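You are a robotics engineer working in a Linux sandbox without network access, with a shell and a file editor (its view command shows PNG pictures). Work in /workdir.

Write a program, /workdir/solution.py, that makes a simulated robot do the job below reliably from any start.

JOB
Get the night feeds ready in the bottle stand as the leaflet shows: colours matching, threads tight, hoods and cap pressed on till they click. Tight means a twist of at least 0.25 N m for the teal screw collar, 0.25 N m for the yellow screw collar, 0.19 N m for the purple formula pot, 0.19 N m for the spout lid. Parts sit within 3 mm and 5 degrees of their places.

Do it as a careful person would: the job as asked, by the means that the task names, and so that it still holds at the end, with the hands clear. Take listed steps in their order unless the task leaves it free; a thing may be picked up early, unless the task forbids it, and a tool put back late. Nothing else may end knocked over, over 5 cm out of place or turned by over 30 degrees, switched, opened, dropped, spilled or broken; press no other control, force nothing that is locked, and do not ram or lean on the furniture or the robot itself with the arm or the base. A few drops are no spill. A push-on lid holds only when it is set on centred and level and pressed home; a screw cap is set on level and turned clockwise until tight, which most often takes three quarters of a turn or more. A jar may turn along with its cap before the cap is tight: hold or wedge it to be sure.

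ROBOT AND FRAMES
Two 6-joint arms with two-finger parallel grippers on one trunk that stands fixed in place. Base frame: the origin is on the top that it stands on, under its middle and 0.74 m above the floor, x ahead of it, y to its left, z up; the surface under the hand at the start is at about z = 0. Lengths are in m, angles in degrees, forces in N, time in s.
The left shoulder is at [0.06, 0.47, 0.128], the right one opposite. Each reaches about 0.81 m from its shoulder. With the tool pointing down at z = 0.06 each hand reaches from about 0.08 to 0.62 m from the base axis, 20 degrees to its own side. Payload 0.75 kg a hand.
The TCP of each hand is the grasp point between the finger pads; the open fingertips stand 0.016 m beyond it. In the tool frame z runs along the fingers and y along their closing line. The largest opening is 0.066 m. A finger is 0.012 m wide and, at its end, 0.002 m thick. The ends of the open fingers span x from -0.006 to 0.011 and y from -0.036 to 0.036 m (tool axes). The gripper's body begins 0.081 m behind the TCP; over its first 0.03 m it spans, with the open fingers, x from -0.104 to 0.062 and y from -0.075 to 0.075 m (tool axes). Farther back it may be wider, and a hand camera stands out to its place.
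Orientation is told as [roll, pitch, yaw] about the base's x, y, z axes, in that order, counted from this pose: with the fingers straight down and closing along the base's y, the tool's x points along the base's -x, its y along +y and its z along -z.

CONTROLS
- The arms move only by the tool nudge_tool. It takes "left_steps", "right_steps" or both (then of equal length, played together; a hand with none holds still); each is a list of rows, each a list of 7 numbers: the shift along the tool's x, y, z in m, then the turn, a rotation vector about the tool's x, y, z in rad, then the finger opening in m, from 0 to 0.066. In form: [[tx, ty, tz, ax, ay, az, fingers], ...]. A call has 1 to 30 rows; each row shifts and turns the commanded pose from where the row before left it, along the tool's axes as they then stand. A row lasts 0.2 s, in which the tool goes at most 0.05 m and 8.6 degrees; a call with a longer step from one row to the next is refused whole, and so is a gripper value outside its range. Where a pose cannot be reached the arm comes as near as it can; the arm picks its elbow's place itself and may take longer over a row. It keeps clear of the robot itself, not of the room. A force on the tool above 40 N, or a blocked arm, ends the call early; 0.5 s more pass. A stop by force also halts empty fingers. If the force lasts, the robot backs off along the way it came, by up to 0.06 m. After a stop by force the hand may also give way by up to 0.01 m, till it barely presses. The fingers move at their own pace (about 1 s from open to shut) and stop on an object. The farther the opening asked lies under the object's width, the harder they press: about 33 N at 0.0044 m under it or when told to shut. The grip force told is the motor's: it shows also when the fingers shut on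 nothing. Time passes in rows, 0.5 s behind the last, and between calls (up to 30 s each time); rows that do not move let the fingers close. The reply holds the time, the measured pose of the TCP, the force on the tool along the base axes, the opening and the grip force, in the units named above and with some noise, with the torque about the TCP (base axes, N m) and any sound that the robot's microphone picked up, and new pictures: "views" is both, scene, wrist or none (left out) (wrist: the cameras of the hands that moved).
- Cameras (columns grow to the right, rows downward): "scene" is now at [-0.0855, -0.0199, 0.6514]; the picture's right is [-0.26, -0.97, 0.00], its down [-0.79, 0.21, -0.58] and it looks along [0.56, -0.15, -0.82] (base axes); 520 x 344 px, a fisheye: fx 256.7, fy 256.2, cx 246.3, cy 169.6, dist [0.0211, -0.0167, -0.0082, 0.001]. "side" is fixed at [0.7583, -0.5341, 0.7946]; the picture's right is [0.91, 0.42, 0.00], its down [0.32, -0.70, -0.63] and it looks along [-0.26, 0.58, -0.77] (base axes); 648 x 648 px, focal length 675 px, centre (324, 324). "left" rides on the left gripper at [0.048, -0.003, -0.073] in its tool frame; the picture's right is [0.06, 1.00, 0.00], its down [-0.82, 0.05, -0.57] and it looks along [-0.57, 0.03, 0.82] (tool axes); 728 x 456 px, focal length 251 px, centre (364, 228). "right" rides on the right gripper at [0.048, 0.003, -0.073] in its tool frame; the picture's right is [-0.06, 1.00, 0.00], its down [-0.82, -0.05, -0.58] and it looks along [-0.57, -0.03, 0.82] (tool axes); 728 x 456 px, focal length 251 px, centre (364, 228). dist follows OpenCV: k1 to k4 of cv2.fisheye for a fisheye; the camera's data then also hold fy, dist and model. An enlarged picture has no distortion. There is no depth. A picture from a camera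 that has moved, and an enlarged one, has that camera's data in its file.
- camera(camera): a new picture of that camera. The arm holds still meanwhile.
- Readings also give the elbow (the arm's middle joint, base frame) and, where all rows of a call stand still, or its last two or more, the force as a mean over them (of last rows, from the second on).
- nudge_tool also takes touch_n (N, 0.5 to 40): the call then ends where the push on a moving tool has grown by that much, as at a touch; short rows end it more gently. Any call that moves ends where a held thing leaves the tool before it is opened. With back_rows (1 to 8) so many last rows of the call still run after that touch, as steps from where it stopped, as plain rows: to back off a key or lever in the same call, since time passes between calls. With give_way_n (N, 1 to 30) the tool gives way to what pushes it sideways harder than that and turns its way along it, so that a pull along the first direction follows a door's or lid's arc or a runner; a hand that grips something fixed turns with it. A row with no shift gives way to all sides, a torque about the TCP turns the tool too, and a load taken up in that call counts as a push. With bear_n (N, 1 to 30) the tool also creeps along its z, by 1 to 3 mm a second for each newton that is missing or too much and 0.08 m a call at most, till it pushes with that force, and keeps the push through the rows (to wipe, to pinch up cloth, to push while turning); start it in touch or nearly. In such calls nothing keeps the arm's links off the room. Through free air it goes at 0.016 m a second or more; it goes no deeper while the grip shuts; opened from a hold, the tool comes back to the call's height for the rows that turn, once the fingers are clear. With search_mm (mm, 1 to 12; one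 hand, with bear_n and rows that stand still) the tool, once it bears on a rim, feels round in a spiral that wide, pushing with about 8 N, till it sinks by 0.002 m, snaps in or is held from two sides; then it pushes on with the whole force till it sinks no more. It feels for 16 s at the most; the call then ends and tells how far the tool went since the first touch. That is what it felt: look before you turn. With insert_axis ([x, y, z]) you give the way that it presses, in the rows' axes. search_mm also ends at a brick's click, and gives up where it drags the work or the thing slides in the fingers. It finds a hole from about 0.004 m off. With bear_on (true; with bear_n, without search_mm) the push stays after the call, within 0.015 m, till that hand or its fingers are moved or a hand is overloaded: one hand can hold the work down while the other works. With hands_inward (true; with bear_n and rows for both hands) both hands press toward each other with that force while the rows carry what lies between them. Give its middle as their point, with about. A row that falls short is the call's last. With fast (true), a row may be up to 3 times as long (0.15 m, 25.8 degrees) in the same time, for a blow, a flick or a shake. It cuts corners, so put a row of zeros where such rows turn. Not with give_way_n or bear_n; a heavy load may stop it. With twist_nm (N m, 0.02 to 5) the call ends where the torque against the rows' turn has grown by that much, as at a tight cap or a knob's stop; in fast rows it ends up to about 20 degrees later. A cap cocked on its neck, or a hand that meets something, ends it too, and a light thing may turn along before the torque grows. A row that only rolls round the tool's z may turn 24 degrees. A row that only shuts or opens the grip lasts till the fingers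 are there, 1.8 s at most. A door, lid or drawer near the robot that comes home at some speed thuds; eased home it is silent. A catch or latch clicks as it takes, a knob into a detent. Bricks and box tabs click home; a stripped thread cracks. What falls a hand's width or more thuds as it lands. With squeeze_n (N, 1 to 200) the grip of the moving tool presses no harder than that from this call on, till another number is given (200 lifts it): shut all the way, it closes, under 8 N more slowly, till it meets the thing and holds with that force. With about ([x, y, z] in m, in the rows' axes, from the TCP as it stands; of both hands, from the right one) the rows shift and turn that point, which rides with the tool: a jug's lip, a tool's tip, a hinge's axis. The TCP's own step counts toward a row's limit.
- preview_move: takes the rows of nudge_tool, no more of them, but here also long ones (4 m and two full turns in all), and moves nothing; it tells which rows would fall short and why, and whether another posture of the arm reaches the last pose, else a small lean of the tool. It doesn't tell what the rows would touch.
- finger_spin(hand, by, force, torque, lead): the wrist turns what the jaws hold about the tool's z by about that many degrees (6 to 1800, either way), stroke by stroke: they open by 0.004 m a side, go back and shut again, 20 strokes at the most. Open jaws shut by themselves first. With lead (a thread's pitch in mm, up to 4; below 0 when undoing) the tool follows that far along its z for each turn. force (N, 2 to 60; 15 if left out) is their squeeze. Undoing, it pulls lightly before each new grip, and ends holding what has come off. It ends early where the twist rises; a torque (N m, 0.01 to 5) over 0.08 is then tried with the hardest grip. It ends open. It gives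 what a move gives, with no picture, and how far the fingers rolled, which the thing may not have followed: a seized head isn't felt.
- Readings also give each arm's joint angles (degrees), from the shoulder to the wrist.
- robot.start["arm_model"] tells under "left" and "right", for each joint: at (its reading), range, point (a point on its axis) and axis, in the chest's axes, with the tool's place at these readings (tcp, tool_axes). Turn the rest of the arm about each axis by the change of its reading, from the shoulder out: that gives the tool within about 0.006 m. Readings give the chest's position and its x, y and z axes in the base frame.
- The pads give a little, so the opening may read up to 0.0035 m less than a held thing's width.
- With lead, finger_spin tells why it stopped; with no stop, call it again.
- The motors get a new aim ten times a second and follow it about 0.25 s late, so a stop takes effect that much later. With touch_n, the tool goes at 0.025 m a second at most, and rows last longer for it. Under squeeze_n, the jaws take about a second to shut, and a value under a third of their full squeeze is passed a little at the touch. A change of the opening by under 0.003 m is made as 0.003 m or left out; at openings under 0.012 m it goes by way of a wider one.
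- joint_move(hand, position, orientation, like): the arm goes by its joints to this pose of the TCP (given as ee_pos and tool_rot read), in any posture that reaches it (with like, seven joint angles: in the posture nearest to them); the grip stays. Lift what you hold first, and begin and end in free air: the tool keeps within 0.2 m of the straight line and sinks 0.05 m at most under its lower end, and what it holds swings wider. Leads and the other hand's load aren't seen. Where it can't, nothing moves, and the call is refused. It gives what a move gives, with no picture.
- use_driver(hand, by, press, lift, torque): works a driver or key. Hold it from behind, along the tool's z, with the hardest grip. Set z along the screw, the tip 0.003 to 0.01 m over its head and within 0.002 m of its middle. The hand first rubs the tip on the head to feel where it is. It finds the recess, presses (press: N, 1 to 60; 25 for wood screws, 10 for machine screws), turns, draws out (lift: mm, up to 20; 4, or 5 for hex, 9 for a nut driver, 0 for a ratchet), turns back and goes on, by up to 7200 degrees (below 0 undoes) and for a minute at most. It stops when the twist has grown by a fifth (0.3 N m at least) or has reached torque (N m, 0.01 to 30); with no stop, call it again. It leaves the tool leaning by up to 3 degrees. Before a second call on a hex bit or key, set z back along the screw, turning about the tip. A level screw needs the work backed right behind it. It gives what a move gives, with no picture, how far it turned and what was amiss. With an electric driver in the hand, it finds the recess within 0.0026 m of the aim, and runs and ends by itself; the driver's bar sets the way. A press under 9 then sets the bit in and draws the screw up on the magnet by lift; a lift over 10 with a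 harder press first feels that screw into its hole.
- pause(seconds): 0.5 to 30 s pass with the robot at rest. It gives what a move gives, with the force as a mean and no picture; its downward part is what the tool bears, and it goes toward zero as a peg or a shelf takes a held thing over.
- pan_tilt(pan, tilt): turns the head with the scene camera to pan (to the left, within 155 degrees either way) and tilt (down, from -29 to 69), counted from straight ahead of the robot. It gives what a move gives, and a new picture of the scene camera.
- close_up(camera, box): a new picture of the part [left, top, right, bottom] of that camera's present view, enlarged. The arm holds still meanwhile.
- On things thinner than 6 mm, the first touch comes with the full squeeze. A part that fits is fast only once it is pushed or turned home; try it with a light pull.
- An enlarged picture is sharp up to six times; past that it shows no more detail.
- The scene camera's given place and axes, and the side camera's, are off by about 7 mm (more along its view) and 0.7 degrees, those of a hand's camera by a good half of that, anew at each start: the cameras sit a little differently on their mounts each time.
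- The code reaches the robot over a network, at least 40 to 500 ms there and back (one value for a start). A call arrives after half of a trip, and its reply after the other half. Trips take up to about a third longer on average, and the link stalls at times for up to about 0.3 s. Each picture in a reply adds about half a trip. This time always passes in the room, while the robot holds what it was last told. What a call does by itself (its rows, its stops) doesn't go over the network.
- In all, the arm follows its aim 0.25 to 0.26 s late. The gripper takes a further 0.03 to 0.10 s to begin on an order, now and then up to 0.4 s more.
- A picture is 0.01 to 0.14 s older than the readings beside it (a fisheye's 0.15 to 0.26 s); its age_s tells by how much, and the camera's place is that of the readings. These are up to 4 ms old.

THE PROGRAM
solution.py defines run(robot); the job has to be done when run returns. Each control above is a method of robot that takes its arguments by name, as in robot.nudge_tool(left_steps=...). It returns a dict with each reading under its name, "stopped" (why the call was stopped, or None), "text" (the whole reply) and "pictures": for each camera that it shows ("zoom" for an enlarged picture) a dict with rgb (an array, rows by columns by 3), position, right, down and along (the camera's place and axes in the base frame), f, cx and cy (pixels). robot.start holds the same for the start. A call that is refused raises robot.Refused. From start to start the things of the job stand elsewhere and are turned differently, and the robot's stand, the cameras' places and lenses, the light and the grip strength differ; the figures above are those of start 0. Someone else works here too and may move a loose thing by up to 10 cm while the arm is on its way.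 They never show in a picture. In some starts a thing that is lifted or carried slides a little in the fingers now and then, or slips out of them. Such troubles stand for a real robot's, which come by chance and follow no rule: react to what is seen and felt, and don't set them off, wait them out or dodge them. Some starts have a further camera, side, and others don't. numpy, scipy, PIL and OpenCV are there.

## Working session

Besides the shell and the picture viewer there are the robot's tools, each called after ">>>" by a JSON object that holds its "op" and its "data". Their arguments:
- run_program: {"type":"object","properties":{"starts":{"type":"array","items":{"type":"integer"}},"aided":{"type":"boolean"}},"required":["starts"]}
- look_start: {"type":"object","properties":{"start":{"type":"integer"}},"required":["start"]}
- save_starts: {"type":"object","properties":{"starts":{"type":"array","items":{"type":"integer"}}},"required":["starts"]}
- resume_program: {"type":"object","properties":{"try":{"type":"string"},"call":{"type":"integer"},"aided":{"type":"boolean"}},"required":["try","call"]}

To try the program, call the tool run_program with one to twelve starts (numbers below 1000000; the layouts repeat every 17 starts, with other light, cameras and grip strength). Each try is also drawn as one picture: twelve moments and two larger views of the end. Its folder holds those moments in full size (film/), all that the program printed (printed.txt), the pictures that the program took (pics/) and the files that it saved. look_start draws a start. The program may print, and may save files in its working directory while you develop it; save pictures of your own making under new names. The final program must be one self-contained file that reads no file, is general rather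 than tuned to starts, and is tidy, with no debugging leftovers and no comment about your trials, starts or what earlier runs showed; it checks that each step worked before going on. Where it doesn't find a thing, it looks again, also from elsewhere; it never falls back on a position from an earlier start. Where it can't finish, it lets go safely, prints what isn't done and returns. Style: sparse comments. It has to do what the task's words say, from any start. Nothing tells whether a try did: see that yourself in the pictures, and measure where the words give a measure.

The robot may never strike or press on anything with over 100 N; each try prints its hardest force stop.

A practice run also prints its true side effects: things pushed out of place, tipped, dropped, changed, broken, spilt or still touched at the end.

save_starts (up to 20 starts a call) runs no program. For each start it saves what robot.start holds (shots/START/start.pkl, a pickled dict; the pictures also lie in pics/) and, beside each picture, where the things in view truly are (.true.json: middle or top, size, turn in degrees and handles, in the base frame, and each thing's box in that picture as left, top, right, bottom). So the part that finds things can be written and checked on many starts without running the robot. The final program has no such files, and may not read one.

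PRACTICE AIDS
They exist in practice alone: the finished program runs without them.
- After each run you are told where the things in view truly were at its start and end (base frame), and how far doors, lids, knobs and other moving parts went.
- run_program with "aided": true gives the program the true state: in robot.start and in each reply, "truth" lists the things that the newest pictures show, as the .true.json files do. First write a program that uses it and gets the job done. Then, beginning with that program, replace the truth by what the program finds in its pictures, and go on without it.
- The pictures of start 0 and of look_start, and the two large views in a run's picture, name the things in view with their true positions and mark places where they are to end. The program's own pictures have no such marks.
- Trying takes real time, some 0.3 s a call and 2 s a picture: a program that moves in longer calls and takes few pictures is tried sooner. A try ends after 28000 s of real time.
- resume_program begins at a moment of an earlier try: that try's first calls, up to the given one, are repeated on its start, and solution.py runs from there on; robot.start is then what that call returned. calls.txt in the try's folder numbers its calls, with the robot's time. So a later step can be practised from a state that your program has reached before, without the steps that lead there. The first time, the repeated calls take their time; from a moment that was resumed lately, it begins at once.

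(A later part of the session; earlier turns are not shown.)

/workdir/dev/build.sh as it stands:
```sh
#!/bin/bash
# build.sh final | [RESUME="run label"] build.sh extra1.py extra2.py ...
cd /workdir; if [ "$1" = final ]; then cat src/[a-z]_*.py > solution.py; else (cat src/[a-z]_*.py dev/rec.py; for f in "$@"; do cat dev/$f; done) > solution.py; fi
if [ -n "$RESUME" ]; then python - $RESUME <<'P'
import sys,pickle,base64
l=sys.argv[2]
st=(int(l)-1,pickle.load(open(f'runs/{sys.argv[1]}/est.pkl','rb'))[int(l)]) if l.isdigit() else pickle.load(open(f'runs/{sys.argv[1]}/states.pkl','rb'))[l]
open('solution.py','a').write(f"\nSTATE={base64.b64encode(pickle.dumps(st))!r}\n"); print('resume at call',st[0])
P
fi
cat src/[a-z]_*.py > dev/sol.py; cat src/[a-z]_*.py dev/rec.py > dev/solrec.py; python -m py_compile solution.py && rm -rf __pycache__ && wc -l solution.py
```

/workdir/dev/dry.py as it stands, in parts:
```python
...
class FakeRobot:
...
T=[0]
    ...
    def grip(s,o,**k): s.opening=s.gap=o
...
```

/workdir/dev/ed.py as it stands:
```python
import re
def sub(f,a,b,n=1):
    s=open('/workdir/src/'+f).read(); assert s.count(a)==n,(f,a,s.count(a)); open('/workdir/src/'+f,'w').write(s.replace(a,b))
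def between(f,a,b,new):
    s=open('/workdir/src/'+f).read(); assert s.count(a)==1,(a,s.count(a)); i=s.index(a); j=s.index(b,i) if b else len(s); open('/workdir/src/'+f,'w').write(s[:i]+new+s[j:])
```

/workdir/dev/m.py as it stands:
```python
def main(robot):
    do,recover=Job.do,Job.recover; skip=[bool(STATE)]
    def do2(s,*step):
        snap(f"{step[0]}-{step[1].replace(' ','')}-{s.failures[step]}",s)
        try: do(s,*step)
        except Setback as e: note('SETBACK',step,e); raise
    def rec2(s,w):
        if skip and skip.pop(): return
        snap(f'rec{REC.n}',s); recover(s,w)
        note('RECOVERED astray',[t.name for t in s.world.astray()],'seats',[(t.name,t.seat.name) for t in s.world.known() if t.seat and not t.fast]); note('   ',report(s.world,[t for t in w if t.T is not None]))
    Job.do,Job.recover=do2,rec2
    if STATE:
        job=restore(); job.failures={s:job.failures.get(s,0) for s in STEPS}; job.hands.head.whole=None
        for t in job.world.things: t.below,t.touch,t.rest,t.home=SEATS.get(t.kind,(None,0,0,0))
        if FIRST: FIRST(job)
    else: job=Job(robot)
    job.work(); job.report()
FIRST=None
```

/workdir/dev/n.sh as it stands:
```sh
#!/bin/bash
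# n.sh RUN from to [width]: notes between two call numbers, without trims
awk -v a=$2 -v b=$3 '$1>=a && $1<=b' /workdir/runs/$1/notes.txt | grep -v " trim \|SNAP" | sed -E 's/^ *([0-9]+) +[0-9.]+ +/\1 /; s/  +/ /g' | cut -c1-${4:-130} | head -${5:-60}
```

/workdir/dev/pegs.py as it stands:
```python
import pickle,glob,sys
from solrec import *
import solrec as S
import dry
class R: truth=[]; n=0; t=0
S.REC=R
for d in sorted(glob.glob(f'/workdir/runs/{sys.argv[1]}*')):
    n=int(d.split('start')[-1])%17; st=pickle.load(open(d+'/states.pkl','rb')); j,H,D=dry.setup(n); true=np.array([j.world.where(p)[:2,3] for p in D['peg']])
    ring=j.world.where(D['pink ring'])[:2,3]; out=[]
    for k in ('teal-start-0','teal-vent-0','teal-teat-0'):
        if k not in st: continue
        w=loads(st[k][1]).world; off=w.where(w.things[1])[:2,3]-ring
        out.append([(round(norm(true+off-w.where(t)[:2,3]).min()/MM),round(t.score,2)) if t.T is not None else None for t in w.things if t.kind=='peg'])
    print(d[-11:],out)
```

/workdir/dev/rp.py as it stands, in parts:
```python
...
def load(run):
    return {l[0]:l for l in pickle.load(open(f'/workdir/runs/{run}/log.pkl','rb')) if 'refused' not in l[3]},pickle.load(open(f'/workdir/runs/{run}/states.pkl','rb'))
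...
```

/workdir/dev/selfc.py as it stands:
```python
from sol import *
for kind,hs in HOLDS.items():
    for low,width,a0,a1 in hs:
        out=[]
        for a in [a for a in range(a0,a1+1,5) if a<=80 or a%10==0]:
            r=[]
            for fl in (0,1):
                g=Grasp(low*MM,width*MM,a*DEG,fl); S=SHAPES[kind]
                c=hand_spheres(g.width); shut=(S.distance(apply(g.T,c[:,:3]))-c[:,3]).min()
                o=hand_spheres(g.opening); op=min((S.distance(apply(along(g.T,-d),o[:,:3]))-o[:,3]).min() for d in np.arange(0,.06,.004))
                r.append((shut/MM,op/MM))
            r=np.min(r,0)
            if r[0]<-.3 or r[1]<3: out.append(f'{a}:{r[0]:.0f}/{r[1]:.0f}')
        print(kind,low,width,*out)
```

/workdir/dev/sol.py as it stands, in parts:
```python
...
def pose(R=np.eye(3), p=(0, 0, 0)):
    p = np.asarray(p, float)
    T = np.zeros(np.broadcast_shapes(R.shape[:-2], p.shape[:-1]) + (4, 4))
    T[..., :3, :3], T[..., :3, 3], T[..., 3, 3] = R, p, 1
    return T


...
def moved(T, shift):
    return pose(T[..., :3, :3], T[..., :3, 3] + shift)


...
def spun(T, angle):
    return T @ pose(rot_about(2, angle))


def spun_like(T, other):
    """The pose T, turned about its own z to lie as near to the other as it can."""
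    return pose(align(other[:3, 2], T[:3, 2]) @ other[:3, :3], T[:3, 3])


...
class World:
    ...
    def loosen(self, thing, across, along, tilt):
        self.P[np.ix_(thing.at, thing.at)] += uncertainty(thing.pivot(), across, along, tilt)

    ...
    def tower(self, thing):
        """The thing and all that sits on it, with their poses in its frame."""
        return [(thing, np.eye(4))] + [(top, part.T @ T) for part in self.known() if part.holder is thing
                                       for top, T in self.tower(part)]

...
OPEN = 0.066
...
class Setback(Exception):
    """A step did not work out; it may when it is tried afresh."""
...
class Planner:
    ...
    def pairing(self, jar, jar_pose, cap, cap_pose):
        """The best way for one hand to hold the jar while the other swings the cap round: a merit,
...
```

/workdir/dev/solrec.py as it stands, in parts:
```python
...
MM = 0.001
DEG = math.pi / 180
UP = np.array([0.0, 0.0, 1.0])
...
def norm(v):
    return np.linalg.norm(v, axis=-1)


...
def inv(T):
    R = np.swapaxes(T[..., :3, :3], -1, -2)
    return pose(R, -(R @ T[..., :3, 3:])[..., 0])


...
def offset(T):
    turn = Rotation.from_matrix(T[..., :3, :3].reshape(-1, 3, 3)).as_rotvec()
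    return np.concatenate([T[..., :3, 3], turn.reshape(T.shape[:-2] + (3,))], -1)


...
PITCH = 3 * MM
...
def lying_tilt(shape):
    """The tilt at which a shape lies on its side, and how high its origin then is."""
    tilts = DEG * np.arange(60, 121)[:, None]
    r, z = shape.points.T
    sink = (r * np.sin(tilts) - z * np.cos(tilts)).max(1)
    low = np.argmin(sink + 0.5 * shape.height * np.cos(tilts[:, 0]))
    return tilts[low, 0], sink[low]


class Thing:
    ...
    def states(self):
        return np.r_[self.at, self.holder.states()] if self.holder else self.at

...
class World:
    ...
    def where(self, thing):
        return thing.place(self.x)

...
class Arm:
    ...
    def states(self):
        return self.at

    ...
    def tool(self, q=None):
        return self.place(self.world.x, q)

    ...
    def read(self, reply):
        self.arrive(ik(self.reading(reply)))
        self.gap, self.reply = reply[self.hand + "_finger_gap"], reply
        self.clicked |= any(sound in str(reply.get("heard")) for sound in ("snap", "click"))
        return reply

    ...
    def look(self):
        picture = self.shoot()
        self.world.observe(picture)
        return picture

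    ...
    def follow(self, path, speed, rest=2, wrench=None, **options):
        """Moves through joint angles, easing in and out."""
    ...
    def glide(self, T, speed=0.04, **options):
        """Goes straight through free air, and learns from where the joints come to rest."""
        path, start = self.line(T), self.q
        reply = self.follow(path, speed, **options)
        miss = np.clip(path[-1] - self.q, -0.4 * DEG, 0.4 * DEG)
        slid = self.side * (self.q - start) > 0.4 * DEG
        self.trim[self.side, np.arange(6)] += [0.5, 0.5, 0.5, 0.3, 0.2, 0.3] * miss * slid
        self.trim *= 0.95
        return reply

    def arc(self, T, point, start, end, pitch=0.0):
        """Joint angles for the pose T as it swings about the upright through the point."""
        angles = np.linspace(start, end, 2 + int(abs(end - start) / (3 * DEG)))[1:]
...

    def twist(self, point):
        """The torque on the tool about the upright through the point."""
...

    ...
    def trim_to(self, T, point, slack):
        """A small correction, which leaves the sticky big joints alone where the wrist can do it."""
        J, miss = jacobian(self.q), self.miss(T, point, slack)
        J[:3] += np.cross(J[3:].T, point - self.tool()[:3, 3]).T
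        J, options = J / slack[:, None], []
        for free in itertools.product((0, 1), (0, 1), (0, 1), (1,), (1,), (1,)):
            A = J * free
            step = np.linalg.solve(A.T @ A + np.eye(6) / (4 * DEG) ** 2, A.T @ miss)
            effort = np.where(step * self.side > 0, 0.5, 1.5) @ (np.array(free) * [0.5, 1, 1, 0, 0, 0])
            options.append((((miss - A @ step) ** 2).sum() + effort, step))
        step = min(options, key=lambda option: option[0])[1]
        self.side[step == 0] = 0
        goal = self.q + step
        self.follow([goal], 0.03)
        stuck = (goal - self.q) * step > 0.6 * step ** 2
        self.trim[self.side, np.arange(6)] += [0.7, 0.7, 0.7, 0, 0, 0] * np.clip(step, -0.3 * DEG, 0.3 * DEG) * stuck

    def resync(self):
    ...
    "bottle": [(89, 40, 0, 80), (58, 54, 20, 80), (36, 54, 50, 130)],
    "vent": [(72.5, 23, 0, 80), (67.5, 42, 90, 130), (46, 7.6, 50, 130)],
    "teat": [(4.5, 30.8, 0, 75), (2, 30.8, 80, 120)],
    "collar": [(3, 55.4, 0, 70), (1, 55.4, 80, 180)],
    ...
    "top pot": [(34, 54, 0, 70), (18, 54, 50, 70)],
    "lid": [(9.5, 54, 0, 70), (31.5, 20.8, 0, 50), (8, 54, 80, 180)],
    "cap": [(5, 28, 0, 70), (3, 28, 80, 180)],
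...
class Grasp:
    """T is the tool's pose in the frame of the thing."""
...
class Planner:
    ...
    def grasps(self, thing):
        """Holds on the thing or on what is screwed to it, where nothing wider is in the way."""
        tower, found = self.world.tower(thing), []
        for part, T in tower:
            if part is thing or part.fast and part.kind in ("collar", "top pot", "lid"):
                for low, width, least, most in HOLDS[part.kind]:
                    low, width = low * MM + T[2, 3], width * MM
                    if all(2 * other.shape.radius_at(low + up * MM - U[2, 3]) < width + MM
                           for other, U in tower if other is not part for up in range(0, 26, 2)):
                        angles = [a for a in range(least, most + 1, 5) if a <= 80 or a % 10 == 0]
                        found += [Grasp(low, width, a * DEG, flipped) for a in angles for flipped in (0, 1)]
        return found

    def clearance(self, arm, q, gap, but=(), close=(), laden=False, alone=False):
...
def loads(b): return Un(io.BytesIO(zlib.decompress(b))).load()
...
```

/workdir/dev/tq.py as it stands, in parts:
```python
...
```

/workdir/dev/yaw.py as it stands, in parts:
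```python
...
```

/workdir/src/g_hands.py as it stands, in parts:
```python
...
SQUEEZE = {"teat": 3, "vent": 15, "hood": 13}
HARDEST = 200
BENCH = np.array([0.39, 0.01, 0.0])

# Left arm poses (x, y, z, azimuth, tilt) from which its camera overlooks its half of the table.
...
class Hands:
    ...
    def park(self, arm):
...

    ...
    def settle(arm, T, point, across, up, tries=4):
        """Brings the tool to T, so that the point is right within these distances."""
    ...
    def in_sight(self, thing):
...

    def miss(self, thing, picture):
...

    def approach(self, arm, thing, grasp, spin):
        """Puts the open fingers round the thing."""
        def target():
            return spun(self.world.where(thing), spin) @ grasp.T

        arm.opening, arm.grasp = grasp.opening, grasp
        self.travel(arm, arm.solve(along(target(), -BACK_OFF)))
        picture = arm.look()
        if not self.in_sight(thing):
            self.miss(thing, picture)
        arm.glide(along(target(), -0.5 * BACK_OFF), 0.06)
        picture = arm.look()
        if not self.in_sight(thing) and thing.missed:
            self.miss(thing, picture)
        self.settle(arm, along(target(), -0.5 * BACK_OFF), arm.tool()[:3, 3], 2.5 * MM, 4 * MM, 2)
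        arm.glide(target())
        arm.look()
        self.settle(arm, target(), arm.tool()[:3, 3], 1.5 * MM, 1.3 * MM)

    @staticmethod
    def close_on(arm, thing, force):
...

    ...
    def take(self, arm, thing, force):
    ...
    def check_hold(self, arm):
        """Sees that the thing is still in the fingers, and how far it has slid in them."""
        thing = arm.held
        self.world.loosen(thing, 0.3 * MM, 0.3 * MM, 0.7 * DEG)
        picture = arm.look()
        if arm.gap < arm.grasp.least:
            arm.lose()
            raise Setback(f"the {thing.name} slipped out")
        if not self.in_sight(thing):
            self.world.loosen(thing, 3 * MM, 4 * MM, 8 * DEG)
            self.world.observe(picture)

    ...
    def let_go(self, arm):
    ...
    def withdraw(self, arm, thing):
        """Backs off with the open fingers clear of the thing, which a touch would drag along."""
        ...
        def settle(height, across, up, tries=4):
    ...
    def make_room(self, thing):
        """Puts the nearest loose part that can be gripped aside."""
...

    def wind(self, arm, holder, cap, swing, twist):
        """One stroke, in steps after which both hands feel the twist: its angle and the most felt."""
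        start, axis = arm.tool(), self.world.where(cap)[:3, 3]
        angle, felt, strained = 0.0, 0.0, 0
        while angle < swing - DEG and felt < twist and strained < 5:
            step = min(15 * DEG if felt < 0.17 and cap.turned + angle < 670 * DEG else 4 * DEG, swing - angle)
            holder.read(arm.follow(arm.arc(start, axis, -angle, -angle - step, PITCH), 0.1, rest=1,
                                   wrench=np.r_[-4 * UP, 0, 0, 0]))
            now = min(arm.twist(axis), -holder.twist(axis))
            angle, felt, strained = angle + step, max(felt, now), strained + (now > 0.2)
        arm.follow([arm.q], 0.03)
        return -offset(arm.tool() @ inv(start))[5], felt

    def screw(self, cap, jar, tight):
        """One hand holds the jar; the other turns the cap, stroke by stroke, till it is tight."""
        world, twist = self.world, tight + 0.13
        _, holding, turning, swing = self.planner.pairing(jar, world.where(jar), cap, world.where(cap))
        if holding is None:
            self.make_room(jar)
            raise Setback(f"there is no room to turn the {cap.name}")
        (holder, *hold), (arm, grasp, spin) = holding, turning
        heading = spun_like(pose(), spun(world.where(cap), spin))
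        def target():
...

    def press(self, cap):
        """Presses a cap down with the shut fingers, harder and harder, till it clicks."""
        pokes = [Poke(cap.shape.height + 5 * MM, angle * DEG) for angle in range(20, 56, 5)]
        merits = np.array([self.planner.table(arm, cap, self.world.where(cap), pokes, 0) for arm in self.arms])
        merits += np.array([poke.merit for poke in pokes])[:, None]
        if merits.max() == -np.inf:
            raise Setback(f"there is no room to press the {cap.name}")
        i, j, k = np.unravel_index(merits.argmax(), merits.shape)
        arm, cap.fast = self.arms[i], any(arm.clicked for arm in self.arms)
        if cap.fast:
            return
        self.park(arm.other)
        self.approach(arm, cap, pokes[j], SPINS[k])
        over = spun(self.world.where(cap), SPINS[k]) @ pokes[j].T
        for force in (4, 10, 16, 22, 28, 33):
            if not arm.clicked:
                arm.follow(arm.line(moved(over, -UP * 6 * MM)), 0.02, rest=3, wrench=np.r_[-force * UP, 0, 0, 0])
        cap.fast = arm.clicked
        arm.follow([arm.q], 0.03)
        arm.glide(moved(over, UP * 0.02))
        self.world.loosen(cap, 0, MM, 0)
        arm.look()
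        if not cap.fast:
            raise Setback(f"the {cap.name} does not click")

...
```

```bash
cd /workdir/dev && python - <<'P'
from ed import *
sub('f_plan.py','(46, 7.6, 50, 130)]','(28, 7.6, 55, 75), (38, 7.6, 80, 130)]')
sub('f_plan.py','(2, 30.8, 80, 120)]','(-2, 42, 80, 130)]')
sub('f_plan.py','"lid": [(9.5, 54, 0, 70)','"lid": [(11.3, 54, 0, 70)')
sub('f_plan.py','''                        found += [Grasp(low, width, a * DEG, flipped) for a in angles for flipped in (0, 1)]
''','''                        found += [Grasp(low, width, a * DEG, flipped) for a in angles for flipped in (0, 1)
                                  if not (flipped and a < 70 and thing.kind == "bottle")]
''')
sub('f_plan.py','''        """Holds on the thing or on what is screwed to it, where nothing wider is in the way."""''',
'''        """Holds on the thing or on what is screwed to it, where nothing wider is in the way.
        The camera has to see a bottle's bands, which do not show from above."""''')
sub('d_world.py','np.arange(60, 121)','np.arange(60, 136)')
sub('e_arm.py','''        self.trim[self.side, np.arange(6)] += [0.5, 0.5, 0.5, 0.3, 0.2, 0.3] * miss * slid
        self.trim *= 0.95
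        return reply
''','''        self.learn([0.5, 0.5, 0.5, 0.3, 0.2, 0.3] * miss * slid)
        self.trim *= 0.95
        return reply

    def learn(self, change):
        at = self.side, np.arange(6)
        self.trim[at] = np.clip(self.trim[at] + change, -0.6 * DEG, 0.6 * DEG)
''')
sub('e_arm.py','''        self.trim[self.side, np.arange(6)] += [0.7, 0.7, 0.7, 0, 0, 0] * np.clip(step, -0.3 * DEG, 0.3 * DEG) * stuck
''','''        self.learn([0.7, 0.7, 0.7, 0, 0, 0] * np.clip(step, -0.3 * DEG, 0.3 * DEG) * stuck)
''')
sub('g_hands.py','''        arm.glide(target())
        arm.look()
''','''        arm.glide(target())
        picture = arm.look()
        if norm((target() - arm.tool())[:3, 3]) > 12 * MM or thing.missed and not self.in_sight(thing):
            self.miss(thing, picture)
''')
sub('g_hands.py','''            thing = arm.held
            if thing and arm.laden:''','''            thing, arm.trim = arm.held, 0.3 * arm.trim
            if thing and arm.laden:''')
between('g_hands.py','    def wind(self','    def screw(self','''    def wind(self, arm, holder, cap, swing, twist):
        """One stroke, in steps after which both hands feel the twist: its angle and the most felt."""
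        start, axis = arm.tool(), self.world.where(cap)[:3, 3]
        angle, felt, strained = 0.0, 0.0, 0
        while angle < swing - DEG and felt < twist and strained < 7:
            step = min(DEG * (2.5 if felt > 0.2 else 4 if cap.turned + angle > 670 * DEG else 15), swing - angle)
            holder.read(arm.follow(arm.arc(start, axis, -angle, -angle - step, PITCH), 0.1, rest=1,
                                   wrench=np.r_[-4 * UP, 0, 0, 0]))
            now = min(arm.twist(axis), -holder.twist(axis))
            angle, felt, strained = angle + step, max(felt, now), strained + (now > 0.2)
        arm.follow([arm.q], 0.03)
        return -offset(arm.tool() @ inv(start))[5], felt

''')
P
grep -n "def screw" -A42 ../src/g_hands.py | head -5; python - <<'P'
import pickle,glob,numpy as np
from solrec import *
import solrec as S
class R: truth=[]; n=0; t=0
S.REC=R
for d in sorted(glob.glob('/workdir/runs/02[67]*')):
    st=pickle.load(open(d+'/states.pkl','rb')); m=np.array([[np.abs(a.trim).max(0)/DEG for a in loads(b).hands.arms] for n,b in st.values()])
    print(d[-11:],(m.max((0,1))*10).round(),(np.median(m,(0,1))*10).round())
P
```

```text
317:    def screw(self, cap, jar, tight):
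318-        """One hand holds the jar; the other turns the cap, stroke by stroke, till it is tight."""
319-        world, twist = self.world, tight + 0.13
320-        _, holding, turning, swing = self.planner.pairing(jar, world.where(jar), cap, world.where(cap))
321-        if holding is None:
/026_start1 [2.0 2.0 3.0 3.0 2.0 2.0] [0.0 1.0 0.0 0.0 0.0 1.0]
/026_start2 [0.0 2.0 3.0 2.0 2.0 2.0] [0.0 1.0 1.0 1.0 1.0 0.0]
/026_start3 [3.0 2.0 6.0 3.0 2.0 3.0] [0.0 1.0 1.0 1.0 0.0 1.0]
/026_start4 [6.0 3.0 4.0 3.0 2.0 2.0] [1.0 1.0 2.0 1.0 1.0 1.0]
027_start12 [1.0 2.0 4.0 2.0 2.0 2.0] [1.0 1.0 1.0 1.0 1.0 1.0]
/027_start2 [3.0 3.0 4.0 3.0 2.0 2.0] [0.0 1.0 1.0 1.0 1.0 1.0]
/027_start6 [3.0 2.0 5.0 3.0 2.0 2.0] [0.0 1.0 1.0 1.0 1.0 1.0]
/027_start7 [6.0 11.0 3.0 3.0 2.0 2.0] [0.0 0.0 1.0 1.0 1.0 1.0]
```

```bash
cd /workdir/dev && python - <<'P'
from ed import *
between('g_hands.py','    def wind(self','    def press(self','''    def wind(self, arm, holder, cap, swing, free, twist):
        """One stroke, in steps after which both hands feel the twist; past the free angle they
        are small. Gives the angle turned and whether the twist was reached."""
        start, axis = arm.tool(), self.world.where(cap)[:3, 3]
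        angle, felt, strained = 0.0, 0.0, 0
        while angle < swing - DEG and felt < twist and strained < 8:
            step = min(DEG * (2.5 if felt > 0.2 else 4 if angle > free else 15), swing - angle)
            holder.read(arm.follow(arm.arc(start, axis, -angle, -angle - step, PITCH), 0.1, rest=1,
                                   wrench=np.r_[-4 * UP, 0, 0, 0]))
            now = min(arm.twist(axis), -holder.twist(axis))
            angle, felt, strained = angle + step, max(felt, now), strained + (now > 0.2)
        arm.follow([arm.q], 0.03)
        return -offset(arm.tool() @ inv(start))[5], felt >= twist

    def screw(self, cap, jar, tight):
        """One hand holds the jar; the other turns the cap, stroke by stroke, till it stalls.
        A rubbing finger feels the same, so it has to stall again at once under a fresh grip."""
        world, stalls = self.world, 0
        _, holding, turning, swing = self.planner.pairing(jar, world.where(jar), cap, world.where(cap))
        if holding is None:
            self.make_room(jar)
            raise Setback(f"there is no room to turn the {cap.name}")
        (holder, *hold), (arm, grasp, spin) = holding, turning
        heading = spun_like(pose(), spun(world.where(cap), spin))

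        def target():
            return moved(heading, world.where(cap)[:3, 3] + UP * stalls * 1.5 * MM) @ grasp.T

        self.park(arm)
        self.approach(holder, jar, *hold)
        self.take(holder, jar, HARDEST)
        holder.follow([holder.q], 0.03, wrench=np.r_[-3 * UP, 0, 0, 0])
        holder.look()
        self.approach(arm, cap, grasp, spin)
        cap.turned %= MOST_TURN
        while True:
            self.close_on(arm, cap, HARDEST)
            free = -1 if stalls else FREE_TURN - cap.turned
            turned, stalled = self.wind(arm, holder, cap, swing, free, tight + TWIST_MARGIN)
            holder.read(arm.grip(OPEN))
            cap.turned += turned
            cap.T = pose(p=UP * max(cap.T[2, 3] - PITCH * turned / math.tau, cap.home))
            world.loosen(cap, 0, 0.7 * MM, 0)
            stalls = stalled * (1 + stalls * (turned < 25 * DEG))
            if stalls == 2 or cap.turned > MOST_TURN:
                break
            holder.read(arm.follow(arm.arc(target(), world.where(cap)[:3, 3], -turned, 0), 0.14))
            arm.look()
            self.settle(arm, target(), arm.tool()[:3, 3], 1.8 * MM, 1.4 * MM, 3)
        self.withdraw(arm, cap)
        self.let_go(holder)
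        self.withdraw(holder, jar)
        if stalls < 2 or cap.T[2, 3] > cap.home + 2 * MM:
            raise Setback(f"the {cap.name} does not screw home")
        for part, _ in world.tower(jar)[1:]:
            part.fast = True

''')
sub('g_hands.py','HARDEST = 200\n','HARDEST = 200\nFREE_TURN, MOST_TURN, TWIST_MARGIN = 670 * DEG, 1200 * DEG, 0.13\n')
P
cd /workdir && dev/build.sh m.py && cd dev && (python dry.py 8 > d1.txt 2>&1 & python dry.py 11 > d2.txt 2>&1; wait; cat d1.txt d2.txt)
```

```text
2112 solution.py

== 8
bottle:r35w40(24) bottle:r30w40(20) bottle:l35w40(25) bottle:l35w40(25) vent:r65w23F(13) vent:r100w8(4) vent:r35w23(22) teat:r30w31(21) teat:r25w31(22) collar:l30w55(20) [ l60 r35 90 (32)] bottle:l35w54(24) bottle:r35w54(22) collar:l30w55(20) [ r70 l35 112 (32)] bottle:r35w55(24) hood:l45w56(15) hood:l35w56(22) pot:r30w54(23) pot:l25w54(23) [ r60 l30 90 (26)] lid:l30w21(24) [ r60 l35 90 (32)] pot:l45w21(21) cap:l30w28(20) The night feeds are ready.
time 901 103

== 11
bottle:r35w40(24) bottle:r35w40(20) bottle:l35w40(25) bottle:l35w40(25) vent:r65w23(16) vent:r45w23F(16) teat:r30w31(21) teat:r25w31(22) collar:l30w55(20) [ l60 r35 90 (32)] bottle:l35w54(24) bottle:r35w54(22) collar:l30w55(20) [ r70 l35 112 (32)] bottle:r35w55(24) hood:l45w56(17) hood:l35w56(22) pot:r30w54(23) pot:l25w54(23) [ r60 l30 90 (26)] lid:l30w21(24) [ r60 l35 90 (32)] pot:l40w21(22) cap:l25w28(21) The night feeds are ready.
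time 882 56
```

>>> {"op": "run_program", "data": {"starts": [8,11,13,16], "aided": true}}

```text
start 8: the program ran to its end; ended at 2034 s after 1161 calls; force stops 0; side effects: none; picture: runs/028_start8/film.png
truly, at the start (base frame, m): bottle stand middle [0.516, 0.048, 0.018], turned 89.0 degrees; teal feeding bottle middle [0.45, -0.31, 0.054], turned 90.0 degrees; vent tube middle [0.566, -0.237, 0.017], turned 176.0 degrees; silicone teat middle [0.505, -0.212, 0.024], turned -73.0 degrees; yellow feeding bottle middle [0.369, -0.198, 0.05], turned -16.0 degrees; vent tube middle [0.617, -0.086, 0.015], turned 11.0 degrees; silicone teat middle [0.487, -0.143, 0.024], turned 171.0 degrees; pink formula pot middle [0.567, -0.31, 0.025], turned 90.0 degrees; teal screw collar middle [0.606, 0.25, 0.014], turned 0.0 degrees; teal bottle hood middle [0.45, 0.25, 0.031], turned 0.0 degrees; yellow screw collar middle [0.606, 0.33, 0.014], turned 0.0 degrees; yellow bottle hood middle [0.45, 0.33, 0.031], turned 0.0 degrees; purple formula pot middle [0.458, 0.41, 0.029], turned 90.0 degrees; spout lid middle [0.567, 0.41, 0.023], turned 90.0 degrees; spout cap middle [0.528, 0.29, 0.012], turned 0.0 degrees; green toddler t-shirt middle [0.501, -0.52, 0.022], its own corners (two of the hem, then the upper outer ends) [[0.455, -0.464, 0.016], [0.487, -0.467, 0.001], [0.472, -0.523, 0.001], [0.604, -0.466, 0.001]], the middle of its top edge [0.516, -0.554, 0.004], 23% lying open
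truly, at the end (base frame, m): bottle stand middle [0.516, 0.048, 0.018], turned 89.0 degrees; teal feeding bottle middle [0.515, -0.037, 0.062], turned 90.0 degrees; vent tube middle [0.515, -0.037, 0.084], turned 159.0 degrees; silicone teat middle [0.516, 0.133, 0.134], turned -48.0 degrees; yellow feeding bottle middle [0.516, 0.133, 0.062], turned 91.0 degrees; vent tube middle [0.516, 0.133, 0.084], turned -174.0 degrees; silicone teat middle [0.515, -0.038, 0.134], turned 176.0 degrees; pink formula pot middle [0.516, 0.049, 0.033], turned -154.0 degrees; teal screw collar middle [0.515, -0.037, 0.109], turned -59.0 degrees; teal bottle hood middle [0.515, -0.037, 0.138], turned -103.0 degrees; yellow screw collar middle [0.516, 0.133, 0.109], turned -32.0 degrees; yellow bottle hood middle [0.516, 0.133, 0.138], turned -51.0 degrees; purple formula pot middle [0.516, 0.049, 0.071], turned 56.0 degrees; spout lid middle [0.516, 0.049, 0.107], turned 60.0 degrees; spout cap middle [0.516, 0.049, 0.124], turned -59.0 degrees; green toddler t-shirt middle [0.501, -0.52, 0.022], its own corners (two of the hem, then the upper outer ends) [[0.455, -0.464, 0.016], [0.487, -0.467, 0.001], [0.472, -0.523, 0.001], [0.604, -0.466, 0.001]], the middle of its top edge [0.516, -0.554, 0.004], 23% lying open
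The right arm stopped in row 9 (right hand): the held thing left the tool; looking again.
The fingers did not close on the blue vent; looking again.
The night feeds are ready.

start 11: the program ran to its end; ended at 1866 s after 1173 calls; force stops 0; side effects: none; picture: runs/028_start11/film.png
truly, at the start (base frame, m): bottle stand middle [0.508, 0.05, 0.018], turned 90.0 degrees; teal feeding bottle middle [0.45, -0.31, 0.054], turned 90.0 degrees; vent tube middle [0.599, -0.246, 0.017], turned 96.0 degrees; silicone teat middle [0.528, -0.23, 0.024], turned 0.0 degrees; yellow feeding bottle middle [0.446, -0.17, 0.054], turned -82.0 degrees; vent tube middle [0.616, -0.084, 0.018], turned -149.0 degrees; silicone teat middle [0.528, -0.15, 0.024], turned 0.0 degrees; pink formula pot middle [0.567, -0.31, 0.025], turned 90.0 degrees; teal screw collar middle [0.606, 0.25, 0.014], turned 0.0 degrees; teal bottle hood middle [0.45, 0.25, 0.031], turned 0.0 degrees; yellow screw collar middle [0.606, 0.33, 0.014], turned 0.0 degrees; yellow bottle hood middle [0.45, 0.33, 0.031], turned 0.0 degrees; purple formula pot middle [0.458, 0.41, 0.029], turned 90.0 degrees; spout lid middle [0.567, 0.41, 0.023], turned 90.0 degrees; spout cap middle [0.528, 0.29, 0.012], turned 0.0 degrees; green toddler t-shirt middle [0.501, -0.52, 0.022], its own corners (two of the hem, then the upper outer ends) [[0.455, -0.464, 0.016], [0.487, -0.467, 0.001], [0.472, -0.523, 0.001], [0.604, -0.466, 0.001]], the middle of its top edge [0.516, -0.554, 0.004], 23% lying open
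truly, at the end (base frame, m): bottle stand middle [0.508, 0.05, 0.018], turned 90.0 degrees; teal feeding bottle middle [0.508, -0.035, 0.062], turned 140.0 degrees; vent tube middle [0.508, 0.135, 0.084], turned -121.0 degrees; silicone teat middle [0.508, 0.136, 0.134], turned 29.0 degrees; yellow feeding bottle middle [0.508, 0.135, 0.062], turned -50.0 degrees; vent tube middle [0.507, -0.035, 0.084], turned -160.0 degrees; silicone teat middle [0.508, -0.035, 0.134], turned 54.0 degrees; pink formula pot middle [0.508, 0.05, 0.033], turned -138.0 degrees; teal screw collar middle [0.508, -0.035, 0.109], turned -48.0 degrees; teal bottle hood middle [0.508, -0.035, 0.138], turned -112.0 degrees; yellow screw collar middle [0.508, 0.135, 0.109], turned -34.0 degrees; yellow bottle hood middle [0.508, 0.135, 0.138], turned -59.0 degrees; purple formula pot middle [0.508, 0.05, 0.071], turned 110.0 degrees; spout lid middle [0.508, 0.05, 0.107], turned 117.0 degrees; spout cap middle [0.508, 0.05, 0.124], turned -53.0 degrees; green toddler t-shirt middle [0.501, -0.52, 0.022], its own corners (two of the hem, then the upper outer ends) [[0.455, -0.464, 0.016], [0.487, -0.467, 0.001], [0.472, -0.523, 0.001], [0.604, -0.466, 0.001]], the middle of its top edge [0.516, -0.554, 0.004], 23% lying open
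The night feeds are ready.

start 13: the program ran to its end; ended at 2162 s after 1268 calls; force stops 0; side effects: none; picture: runs/028_start13/film.png
truly, at the start (base frame, m): bottle stand middle [0.511, 0.052, 0.018], turned 87.0 degrees; teal feeding bottle middle [0.453, -0.341, 0.054], turned 90.0 degrees; vent tube middle [0.462, -0.168, 0.017], turned 64.0 degrees; silicone teat middle [0.531, -0.261, 0.024], turned 0.0 degrees; yellow feeding bottle middle [0.444, -0.265, 0.054], turned -21.0 degrees; vent tube middle [0.609, -0.091, 0.014], turned -159.0 degrees; silicone teat middle [0.531, -0.181, 0.024], turned 0.0 degrees; pink formula pot middle [0.57, -0.341, 0.025], turned 90.0 degrees; teal screw collar middle [0.602, 0.254, 0.014], turned 0.0 degrees; teal bottle hood middle [0.446, 0.253, 0.031], turned 0.0 degrees; yellow screw collar middle [0.602, 0.334, 0.014], turned 0.0 degrees; yellow bottle hood middle [0.446, 0.333, 0.031], turned 0.0 degrees; purple formula pot middle [0.453, 0.413, 0.029], turned 90.0 degrees; spout lid middle [0.562, 0.413, 0.023], turned 90.0 degrees; spout cap middle [0.524, 0.293, 0.012], turned 0.0 degrees; silicone mat middle [0.511, 0.052, 0.002], turned 87.0 degrees
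truly, at the end (base frame, m): bottle stand middle [0.511, 0.052, 0.018], turned 87.0 degrees; teal feeding bottle middle [0.507, -0.033, 0.062], turned 113.0 degrees; vent tube middle [0.507, -0.032, 0.084], turned 166.0 degrees; silicone teat middle [0.515, 0.138, 0.134], turned 40.0 degrees; yellow feeding bottle middle [0.515, 0.139, 0.062], turned 26.0 degrees; vent tube middle [0.515, 0.139, 0.084], turned -107.0 degrees; silicone teat middle [0.507, -0.033, 0.134], turned 22.0 degrees; pink formula pot middle [0.511, 0.053, 0.033], turned -126.0 degrees; teal screw collar middle [0.507, -0.033, 0.109], turned -58.0 degrees; teal bottle hood middle [0.507, -0.033, 0.138], turned -121.0 degrees; yellow screw collar middle [0.515, 0.139, 0.109], turned -27.0 degrees; yellow bottle hood middle [0.515, 0.139, 0.138], turned -56.0 degrees; purple formula pot middle [0.511, 0.053, 0.071], turned 84.0 degrees; spout lid middle [0.511, 0.053, 0.107], turned 69.0 degrees; spout cap middle [0.511, 0.053, 0.124], turned -62.0 degrees; green toddler t-shirt middle [0.501, -0.52, 0.022], its own corners (two of the hem, then the upper outer ends) [[0.455, -0.464, 0.016], [0.487, -0.467, 0.001], [0.472, -0.523, 0.001], [0.604, -0.466, 0.001]], the middle of its top edge [0.516, -0.554, 0.004], 23% lying open
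The fingers did not close on the blue vent; looking again.
The fingers did not close on the blue vent; looking again.
The fingers did not close on the blue vent; looking again.
The night feeds are ready.

start 16: the program ran to its end; ended at 1977 s after 1115 calls; force stops 0; side effects: none; picture: runs/028_start16/film.png
truly, at the start (base frame, m): bottle stand middle [0.509, 0.102, 0.018], turned 87.0 degrees; teal feeding bottle middle [0.45, -0.26, 0.054], turned 90.0 degrees; vent tube middle [0.464, -0.089, 0.018], turned -91.0 degrees; silicone teat middle [0.528, -0.18, 0.024], turned 0.0 degrees; yellow feeding bottle middle [0.37, -0.174, 0.05], turned 98.0 degrees; vent tube middle [0.603, -0.038, 0.018], turned 134.0 degrees; silicone teat middle [0.528, -0.1, 0.024], turned 0.0 degrees; pink formula pot middle [0.567, -0.26, 0.025], turned 90.0 degrees; teal screw collar middle [0.593, 0.314, 0.014], turned 4.0 degrees; teal bottle hood middle [0.438, 0.303, 0.031], turned 4.0 degrees; yellow screw collar middle [0.588, 0.394, 0.014], turned 4.0 degrees; yellow bottle hood middle [0.432, 0.383, 0.031], turned 4.0 degrees; purple formula pot middle [0.435, 0.463, 0.029], turned 94.0 degrees; spout lid middle [0.544, 0.471, 0.023], turned 94.0 degrees; spout cap middle [0.513, 0.348, 0.012], turned 4.0 degrees; night feed leaflet middle [0.186, 0.076, 0.133], turned 86.0 degrees
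truly, at the end (base frame, m): bottle stand middle [0.509, 0.102, 0.018], turned 87.0 degrees; teal feeding bottle middle [0.505, 0.017, 0.062], turned 171.0 degrees; vent tube middle [0.505, 0.017, 0.084], turned 138.0 degrees; silicone teat middle [0.505, 0.017, 0.134], turned 80.0 degrees; yellow feeding bottle middle [0.514, 0.187, 0.062], turned 140.0 degrees; vent tube middle [0.513, 0.187, 0.084], turned -157.0 degrees; silicone teat middle [0.513, 0.187, 0.134], turned 49.0 degrees; pink formula pot middle [0.509, 0.102, 0.033], turned -154.0 degrees; teal screw collar middle [0.505, 0.017, 0.109], turned -57.0 degrees; teal bottle hood middle [0.505, 0.017, 0.138], turned -69.0 degrees; yellow screw collar middle [0.514, 0.187, 0.109], turned -17.0 degrees; yellow bottle hood middle [0.514, 0.187, 0.138], turned -55.0 degrees; purple formula pot middle [0.509, 0.102, 0.071], turned 90.0 degrees; spout lid middle [0.509, 0.102, 0.107], turned 94.0 degrees; spout cap middle [0.509, 0.102, 0.124], turned -63.0 degrees; green toddler t-shirt middle [0.501, -0.47, 0.022], its own corners (two of the hem, then the upper outer ends) [[0.455, -0.414, 0.016], [0.487, -0.417, 0.001], [0.472, -0.473, 0.001], [0.604, -0.416, 0.001]], the middle of its top edge [0.516, -0.504, 0.004], 23% lying open
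The night feeds are ready.
```

```bash
cd /workdir; dev/sum.sh 028 | sed 's/|=\[[^|]*//g' | cut -c1-1500; cd dev; python ramp.py 028 16; python yaw.py 028
```

```text
== 028_start11
38 RECOVERED astray ['teal bottle']|38:bottle r35 w40 24|62:bottle r30 w40 stop 20|86:bottle l35 w40 25|113:bottle l35 w40 25|135:vent r80 w8 flip stop 2|135:vent r90 w42 16|135:vent r90 w42 13|135:vent r80 w8 flip stop 2|135:vent r80 w8 flip stop 2|160:vent r45 w23 22|186:vent r90 w42 16|212:teat r35 w31 21|212:teat r30 w31 22|212:teat r30 w31 22|212:teat r25 w31 22|212:teat r30 w31 22|244:teat r25 w31 22|270:collar l30 w55 20|SCREW 33.0 [l80, 225), r35, 97)] 120|424:bottle l35 w55 24|455:bottle r35 w54 23|480:collar l30 w55 20|SCREW 32.0 [r60, 60), l35, 285)] 90|641:bottle r35 w55 24|669:hood l45 w56 15|709 <snap>|712:hood l35 w56 22|748 <snap>|751:base pot r30 w54 23|776:top pot l25 w54 23|SCREW 27.0 [l60, 202), r35, 60)] 82|947:lid l30 w21 24|SCREW 31.0 [r60, 52), l35, 278)] 90|1102:base pot l45 w21 21|1129:cap l25 w28 20|1165 <snap>|1173 RECOVERED astray []
== 028_start13
38 RECOVERED astray ['teal bottle']|38:bottle r30 w40 24|64:bottle r30 w40 stop 20|87:bottle l35 w40 25|118:bottle l35 w40 25|140:vent r60 w23 20|140:vent r110 w42 stop 4|140:vent r110 w42 stop 4|140:vent r60 w23 19|140:vent r60 w23 20|151 SETBACK ('teal', 'vent') the fingers did not close on the blue vent|158 RECOVERED astray []|158:vent r65 w23 20|158:vent r100 w42 stop 4|158:vent r110 w42 stop 5|158:vent r65 w23 19|158:vent r65 w23 20|184:vent r110 w42 stop 4|212:vent r65 w23 19|220 SETBACK ('yellow', 'vent') the fingers did not close on the blue vent|227 RECOVERED astray []|227:vent r65 w23 20|236 SETBACK ('yellow', 'vent') the fingers did not close on the blue vent|243 RECOVERED astray []|243:vent r65 w23 flip 19|270:teat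 r30 w31 21|270:teat r25 w31 22|270:teat r30 w31 21|270:teat r25 w31 22|270:teat r30 w31 21|297:teat r25 w31 22|325:collar l25 w55 19|SCREW 33.0 [r80, 75), l35, 322)] 120|515:bottle l35 w55 24|544:bottle r35 w54 24|568:collar l30 w55 20|SCREW 33.0 [r80, 68), l35, 307)] 120|724:bottle r35 w55 24|752:hood l45 w56 16|794 <snap>|797:hood l35 w56 22|834 <snap>|837:base pot r35 w54 22|863:top pot l20 w54 23|SCREW 27.0 [r60, 345), l35, 210)] 82|1025:lid l25 w21 24|SCREW 31.0 [r60, 345), l35, 210)] 82|1192:base pot l40 w21 22|1226:cap l25 w28 21|1260 <snap>|1268 RECOVERED astray []
== 028_start16
26 RECOVERED astray []|26:bottle r40 w40 22|57:bottle r30 w40 stop 20|80:bottle l35 w40 25|109:bottle l35 w40 25|132:vent r55 w23 20|132:vent r120 w8 stop 4|132:vent r120 w8 stop 4|132:vent r55 w23 20|132:vent r55 w23 20|157:vent r120 w8 stop 4|181:vent r55 w23 19|204:teat r40 w31 20|204:teat r30 w31 22|204:teat r40 w31 20|204:teat r25 w31 22|204:teat r40 w31 20|228:teat r30 w31 22|254:collar l25 w55 19|SCREW 33.0 [l80, 240), r35, 105)] 120|395:bottle l35 w55 24|427:bottle l35 w54 22|449:collar l30 w55 20|SCREW 33.0 [r80, 30), l35, 262)] 120|595:bottle l40 w55 22|627:hood l35 w56 21|665 <snap>|668:hood l35 w56 21|702 <snap>|705:base pot r30 w54 22|728:top pot l20 w54 22|SCREW 27.0 [r60, 52), l35, 278)] 90|891:lid l25 w21 24|SCREW 32.0 [r60, 52), l40, 285)] 90|1046:base pot l35 w21 23|1072:cap l20 w28 21|1107 <snap>|1115 RECOVERED astray []
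== 028_start8
26 RECOVERED astray []|26:bottle r35 w40 23|52:bottle r30 w40 stop 20|64 TEXT stopped in row 9 (right hand): the held thing left the tool; the commanded pose is now the measured one ['stopped in row 9 (right hand): the h|64 SETBACK ('yellow', 'start') the right arm stopped in row 9 (right hand): the held thing left the tool|71 RECOVERED astray []|71:bottle l50 w40 23|95:bottle l35 w40 25|116:vent r75 w23 17|116:vent r60 w23 10|116:vent r60 w23 10|116:vent r75 w23 17|116:vent r75 w23 17|149:vent r60 w23 10|160 SETBACK ('yellow', 'vent') the fingers did not close on the blue vent|167 RECOVERED astray []|167:vent r60 w23 11|195:teat r30 w31 21|195:teat r30 w31 22|195:teat r30 w31 22|195:teat r25 w31 22|195:teat r30 w31 22|222:teat r25 w31 21|249:collar l30 w55 20|SCREW 33.0 [r80, 22), l35, 278)] 120|408:bottle l35 w55 24|435:bottle r35 w54 22|462:collar l30 w55 20|SCREW 33.0 [r80, 97), l35, 330)] 120|625:bottle r40 w55 23|651:hood l45 w56 19|694 <snap>|697:hood l35 w56 22|736 <snap>|739:base pot r35 w54 21|768:top pot l25 w54 23|SCREW 27.0 [r60, 0), l35, 225)] 90|928:lid l30 w21 24|SCREW 32.0 [r60, 0), l40, 232)] 90|1082:base pot l40 w21 22|1114:cap l25 w28 21|1153 <snap>|1161 RECOVERED astray []
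start11 spout  703:28/5 706:31/11 710:42/12 714:46/17 718:47/16 720:114/75 720:47/31 720:71/46
start11 purple 703:30/15 707:38/17 711:40/14 714:47/22 717:38/23 720:41/21 720:40/21 720:32/27 720:44/32 720:60/38
start11 teal s 711:19/-4 714:18/-4 718:21/-3 722:36/13 724:41/25 725:57/45 726:28/18 726:55/33 727:79/49
start11 yellow 711:15/-2 715:16/1 718:23/-1 723:34/10 725:43/23 726:62/50 726:51/35 726:70/52
start13 spout  716:32/12 720:38/11 724:42/21 727:43/16 729:47/30 732:43/16 734:68/42 733:85/58
start13 purple 703:35/11 708:41/12 711:36/12 715:46/17 719:53/18 720:102/68 720:53/44
start13 teal s 707:18/-6 711:22/-6 714:21/-2 718:27/4 721:25/38 723:50/40 724:47/46
start13 yellow 710:18/-0 714:14/2 718:21/-0 721:33/6 724:39/32 725:64/46 726:58/39
start16 spout  704:31/11 707:38/10 711:43/14 715:50/15 719:45/22 721:79/42 720:112/73
start16 purple 706:33/18 708:40/20 711:42/19 714:45/19 716:46/23 719:49/18 720:94/66 720:61/39
start16 teal s 711:22/-1 715:20/3 719:26/5 722:38/14 726:62/39 727:64/42
start16 yellow 709:20/-0 712:16/-6 716:21/-3 720:36/7 724:68/40 724:59/43
_start8 spout  703:34/8 705:36/9 710:43/10 713:51/20 717:52/19 721:54/17 721:91/41 721:86/52
_start8 purple 702:35/3 706:40/7 710:52/15 713:55/16 717:52/18 720:76/35 721:55/40
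_start8 teal s 714:16/2 718:24/13 722:41/17 725:51/26 726:66/36 728:69/48 728:71/40
_start8 yellow 712:20/-6 716:25/-3 719:27/-2 723:52/19 727:68/34 728:66/51 728:73/50
028_start11 spout  720 max 720 dz 40.0->36.0 | purple 720 max 720 dz 42.0->38.0 | teal s 727 max 728 dz 53.0->47.0 | yellow 727 max 727 dz 54.0->47.0
028_start13 spout  734 max 734 dz 40.0->36.0 | purple 720 max 720 dz 42.0->38.0 | teal s 725 max 725 dz 54.0->47.0 | yellow 726 max 727 dz 54.0->47.0
028_start16 spout  720 max 721 dz 41.0->36.0 | purple 720 max 720 dz 42.0->38.0 | teal s 727 max 727 dz 54.0->47.0 | yellow 724 max 725 dz 54.0->47.0
/028_start8 spout  721 max 721 dz 40.0->36.0 | purple 720 max 721 dz 42.0->38.0 | teal s 727 max 728 dz 54.0->47.0 | yellow 728 max 728 dz 54.0->47.0
```

```bash
cd /workdir && for a in "028_start13 141 151" "028_start13 213 236" "028_start8 150 160"; do dev/n.sh $a 400 | sed -E 's/ \| .*//' | cut -c1-110; done; grep -h "^ *\(14[6-9]\|150\|21[7-9]\|23[2-5]\) .*trim" runs/028_start13/notes.txt | sed 's/  */ /g' | cut -c1-120
```

```text
145 look vent s0.80/122 t74.1 true[465, -162, 18] err[-9.7 -6.4 -0.1] T75 y63
146 glide 30.0 left [3.3 3.0 10.2] f [4.5 1.8 -0.3]
147 look vent s0.82/163 t74.4 true[465, -162, 18] err[-9.8 -6.4 -0.1] T75 y63
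149 glide 30.3 left [0.0 0.8 -0.4] f [2.2 0.9 3.2]
150 look vent s0.78/189 t74.7 true[465, -161, 17] err[-9.7 -7.4 1.0] T75 y63
151 grip 0.012 {'squeeze_n': 15} 0.0309 15.2
151 SETBACK ('teal', 'vent') the fingers did not close on the blue vent
215 look vent s0.75/121 t76.1 true[362, -175, 13] err[-7.4 -6.1 0.4] T75 y-162
216 glide 28.4 left [-0.5 1.4 2.2] f [0.8 2.3 3.2]
217 look vent s0.69/158 t75.8 true[362, -175, 13] err[-7.5 -6.1 0.5] T75 y-162
218 glide 27.3 left [-1.3 -0.0 -0.5] f [0.7 1.9 3.3]
219 look vent s0.79/186 t76.2 true[362, -175, 13] err[-7.4 -6.2 0.8] T75 y-162
220 grip 0.012 {'squeeze_n': 15} 0.0307 15.0
220 SETBACK ('yellow', 'vent') the fingers did not close on the blue vent
221 grip 0.043 {} 0.0429 0.0
227 RECOVERED astray [] seats [('teal bottle', 'teal ring'), ('blue vent', 'teal bottle')]
227 bottle UNSEEN s0.81/130 t0.1 true[368, 26, 50] err[-6.5 -6.3 0.3] T0 y11
227 PLAN blue vent right 65 w23 20.0
230 look vent s0.74/118 t76.3 true[361, -176, 13] err[-7.3 -5.9 0.8] T75 y-160
231 glide 31.6 left [1.0 -0.6 -0.6] f [0.9 1.3 3.2]
232 look vent s0.69/146 t76.2 true[361, -176, 13] err[-7.3 -5.9 0.9] T75 y-160
233 glide 30.2 left [-1.2 -0.1 0.7] f [0.8 1.4 3.5]
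234 look vent s0.79/187 t76.3 true[361, -176, 13] err[-7.4 -5.9 1.0] T75 y-160
236 grip 0.012 {'squeeze_n': 15} 0.0307 14.5
236 SETBACK ('yellow', 'vent') the fingers did not close on the blue vent
153 look vent s0.85/123 t72.4 true[617, -86, 15] err[0.6 2.0 -0.0] T72 y11
154 glide 29.5 left [1.5 0.5 2.5] f [-13.8 -8.7 -0.2]
155 look vent s0.82/139 t72.4 true[617, -86, 15] err[0.6 2.0 -0.0] T72 y11
156 glide 28.3 left [0.5 0.4 2.4] f [-15.5 -9.3 0.1]
157 look vent s0.74/182 t72.4 true[617, -86, 15] err[0.6 2.0 -0.0] T72 y11
160 grip 0.012 {'squeeze_n': 15} 0.0315 14.5
160 SETBACK ('yellow', 'vent') the fingers did not close on the blue vent
 148 261.9 trim [3.7 3.2 10.5] [0.5 -0.7 -0.0] -> [-0.6 0.3 -0.2] [-0.3 0.1 -0.1] [ 0 0 -1 1 1 1]
 235 441.8 trim [-1.7 0.1 0.7] [-0.2 -0.1 0.1] -> [-0.2 0.8 0.3] [0.4 -0.1 0.2] [ 1 0 0 -1 1 1]
```

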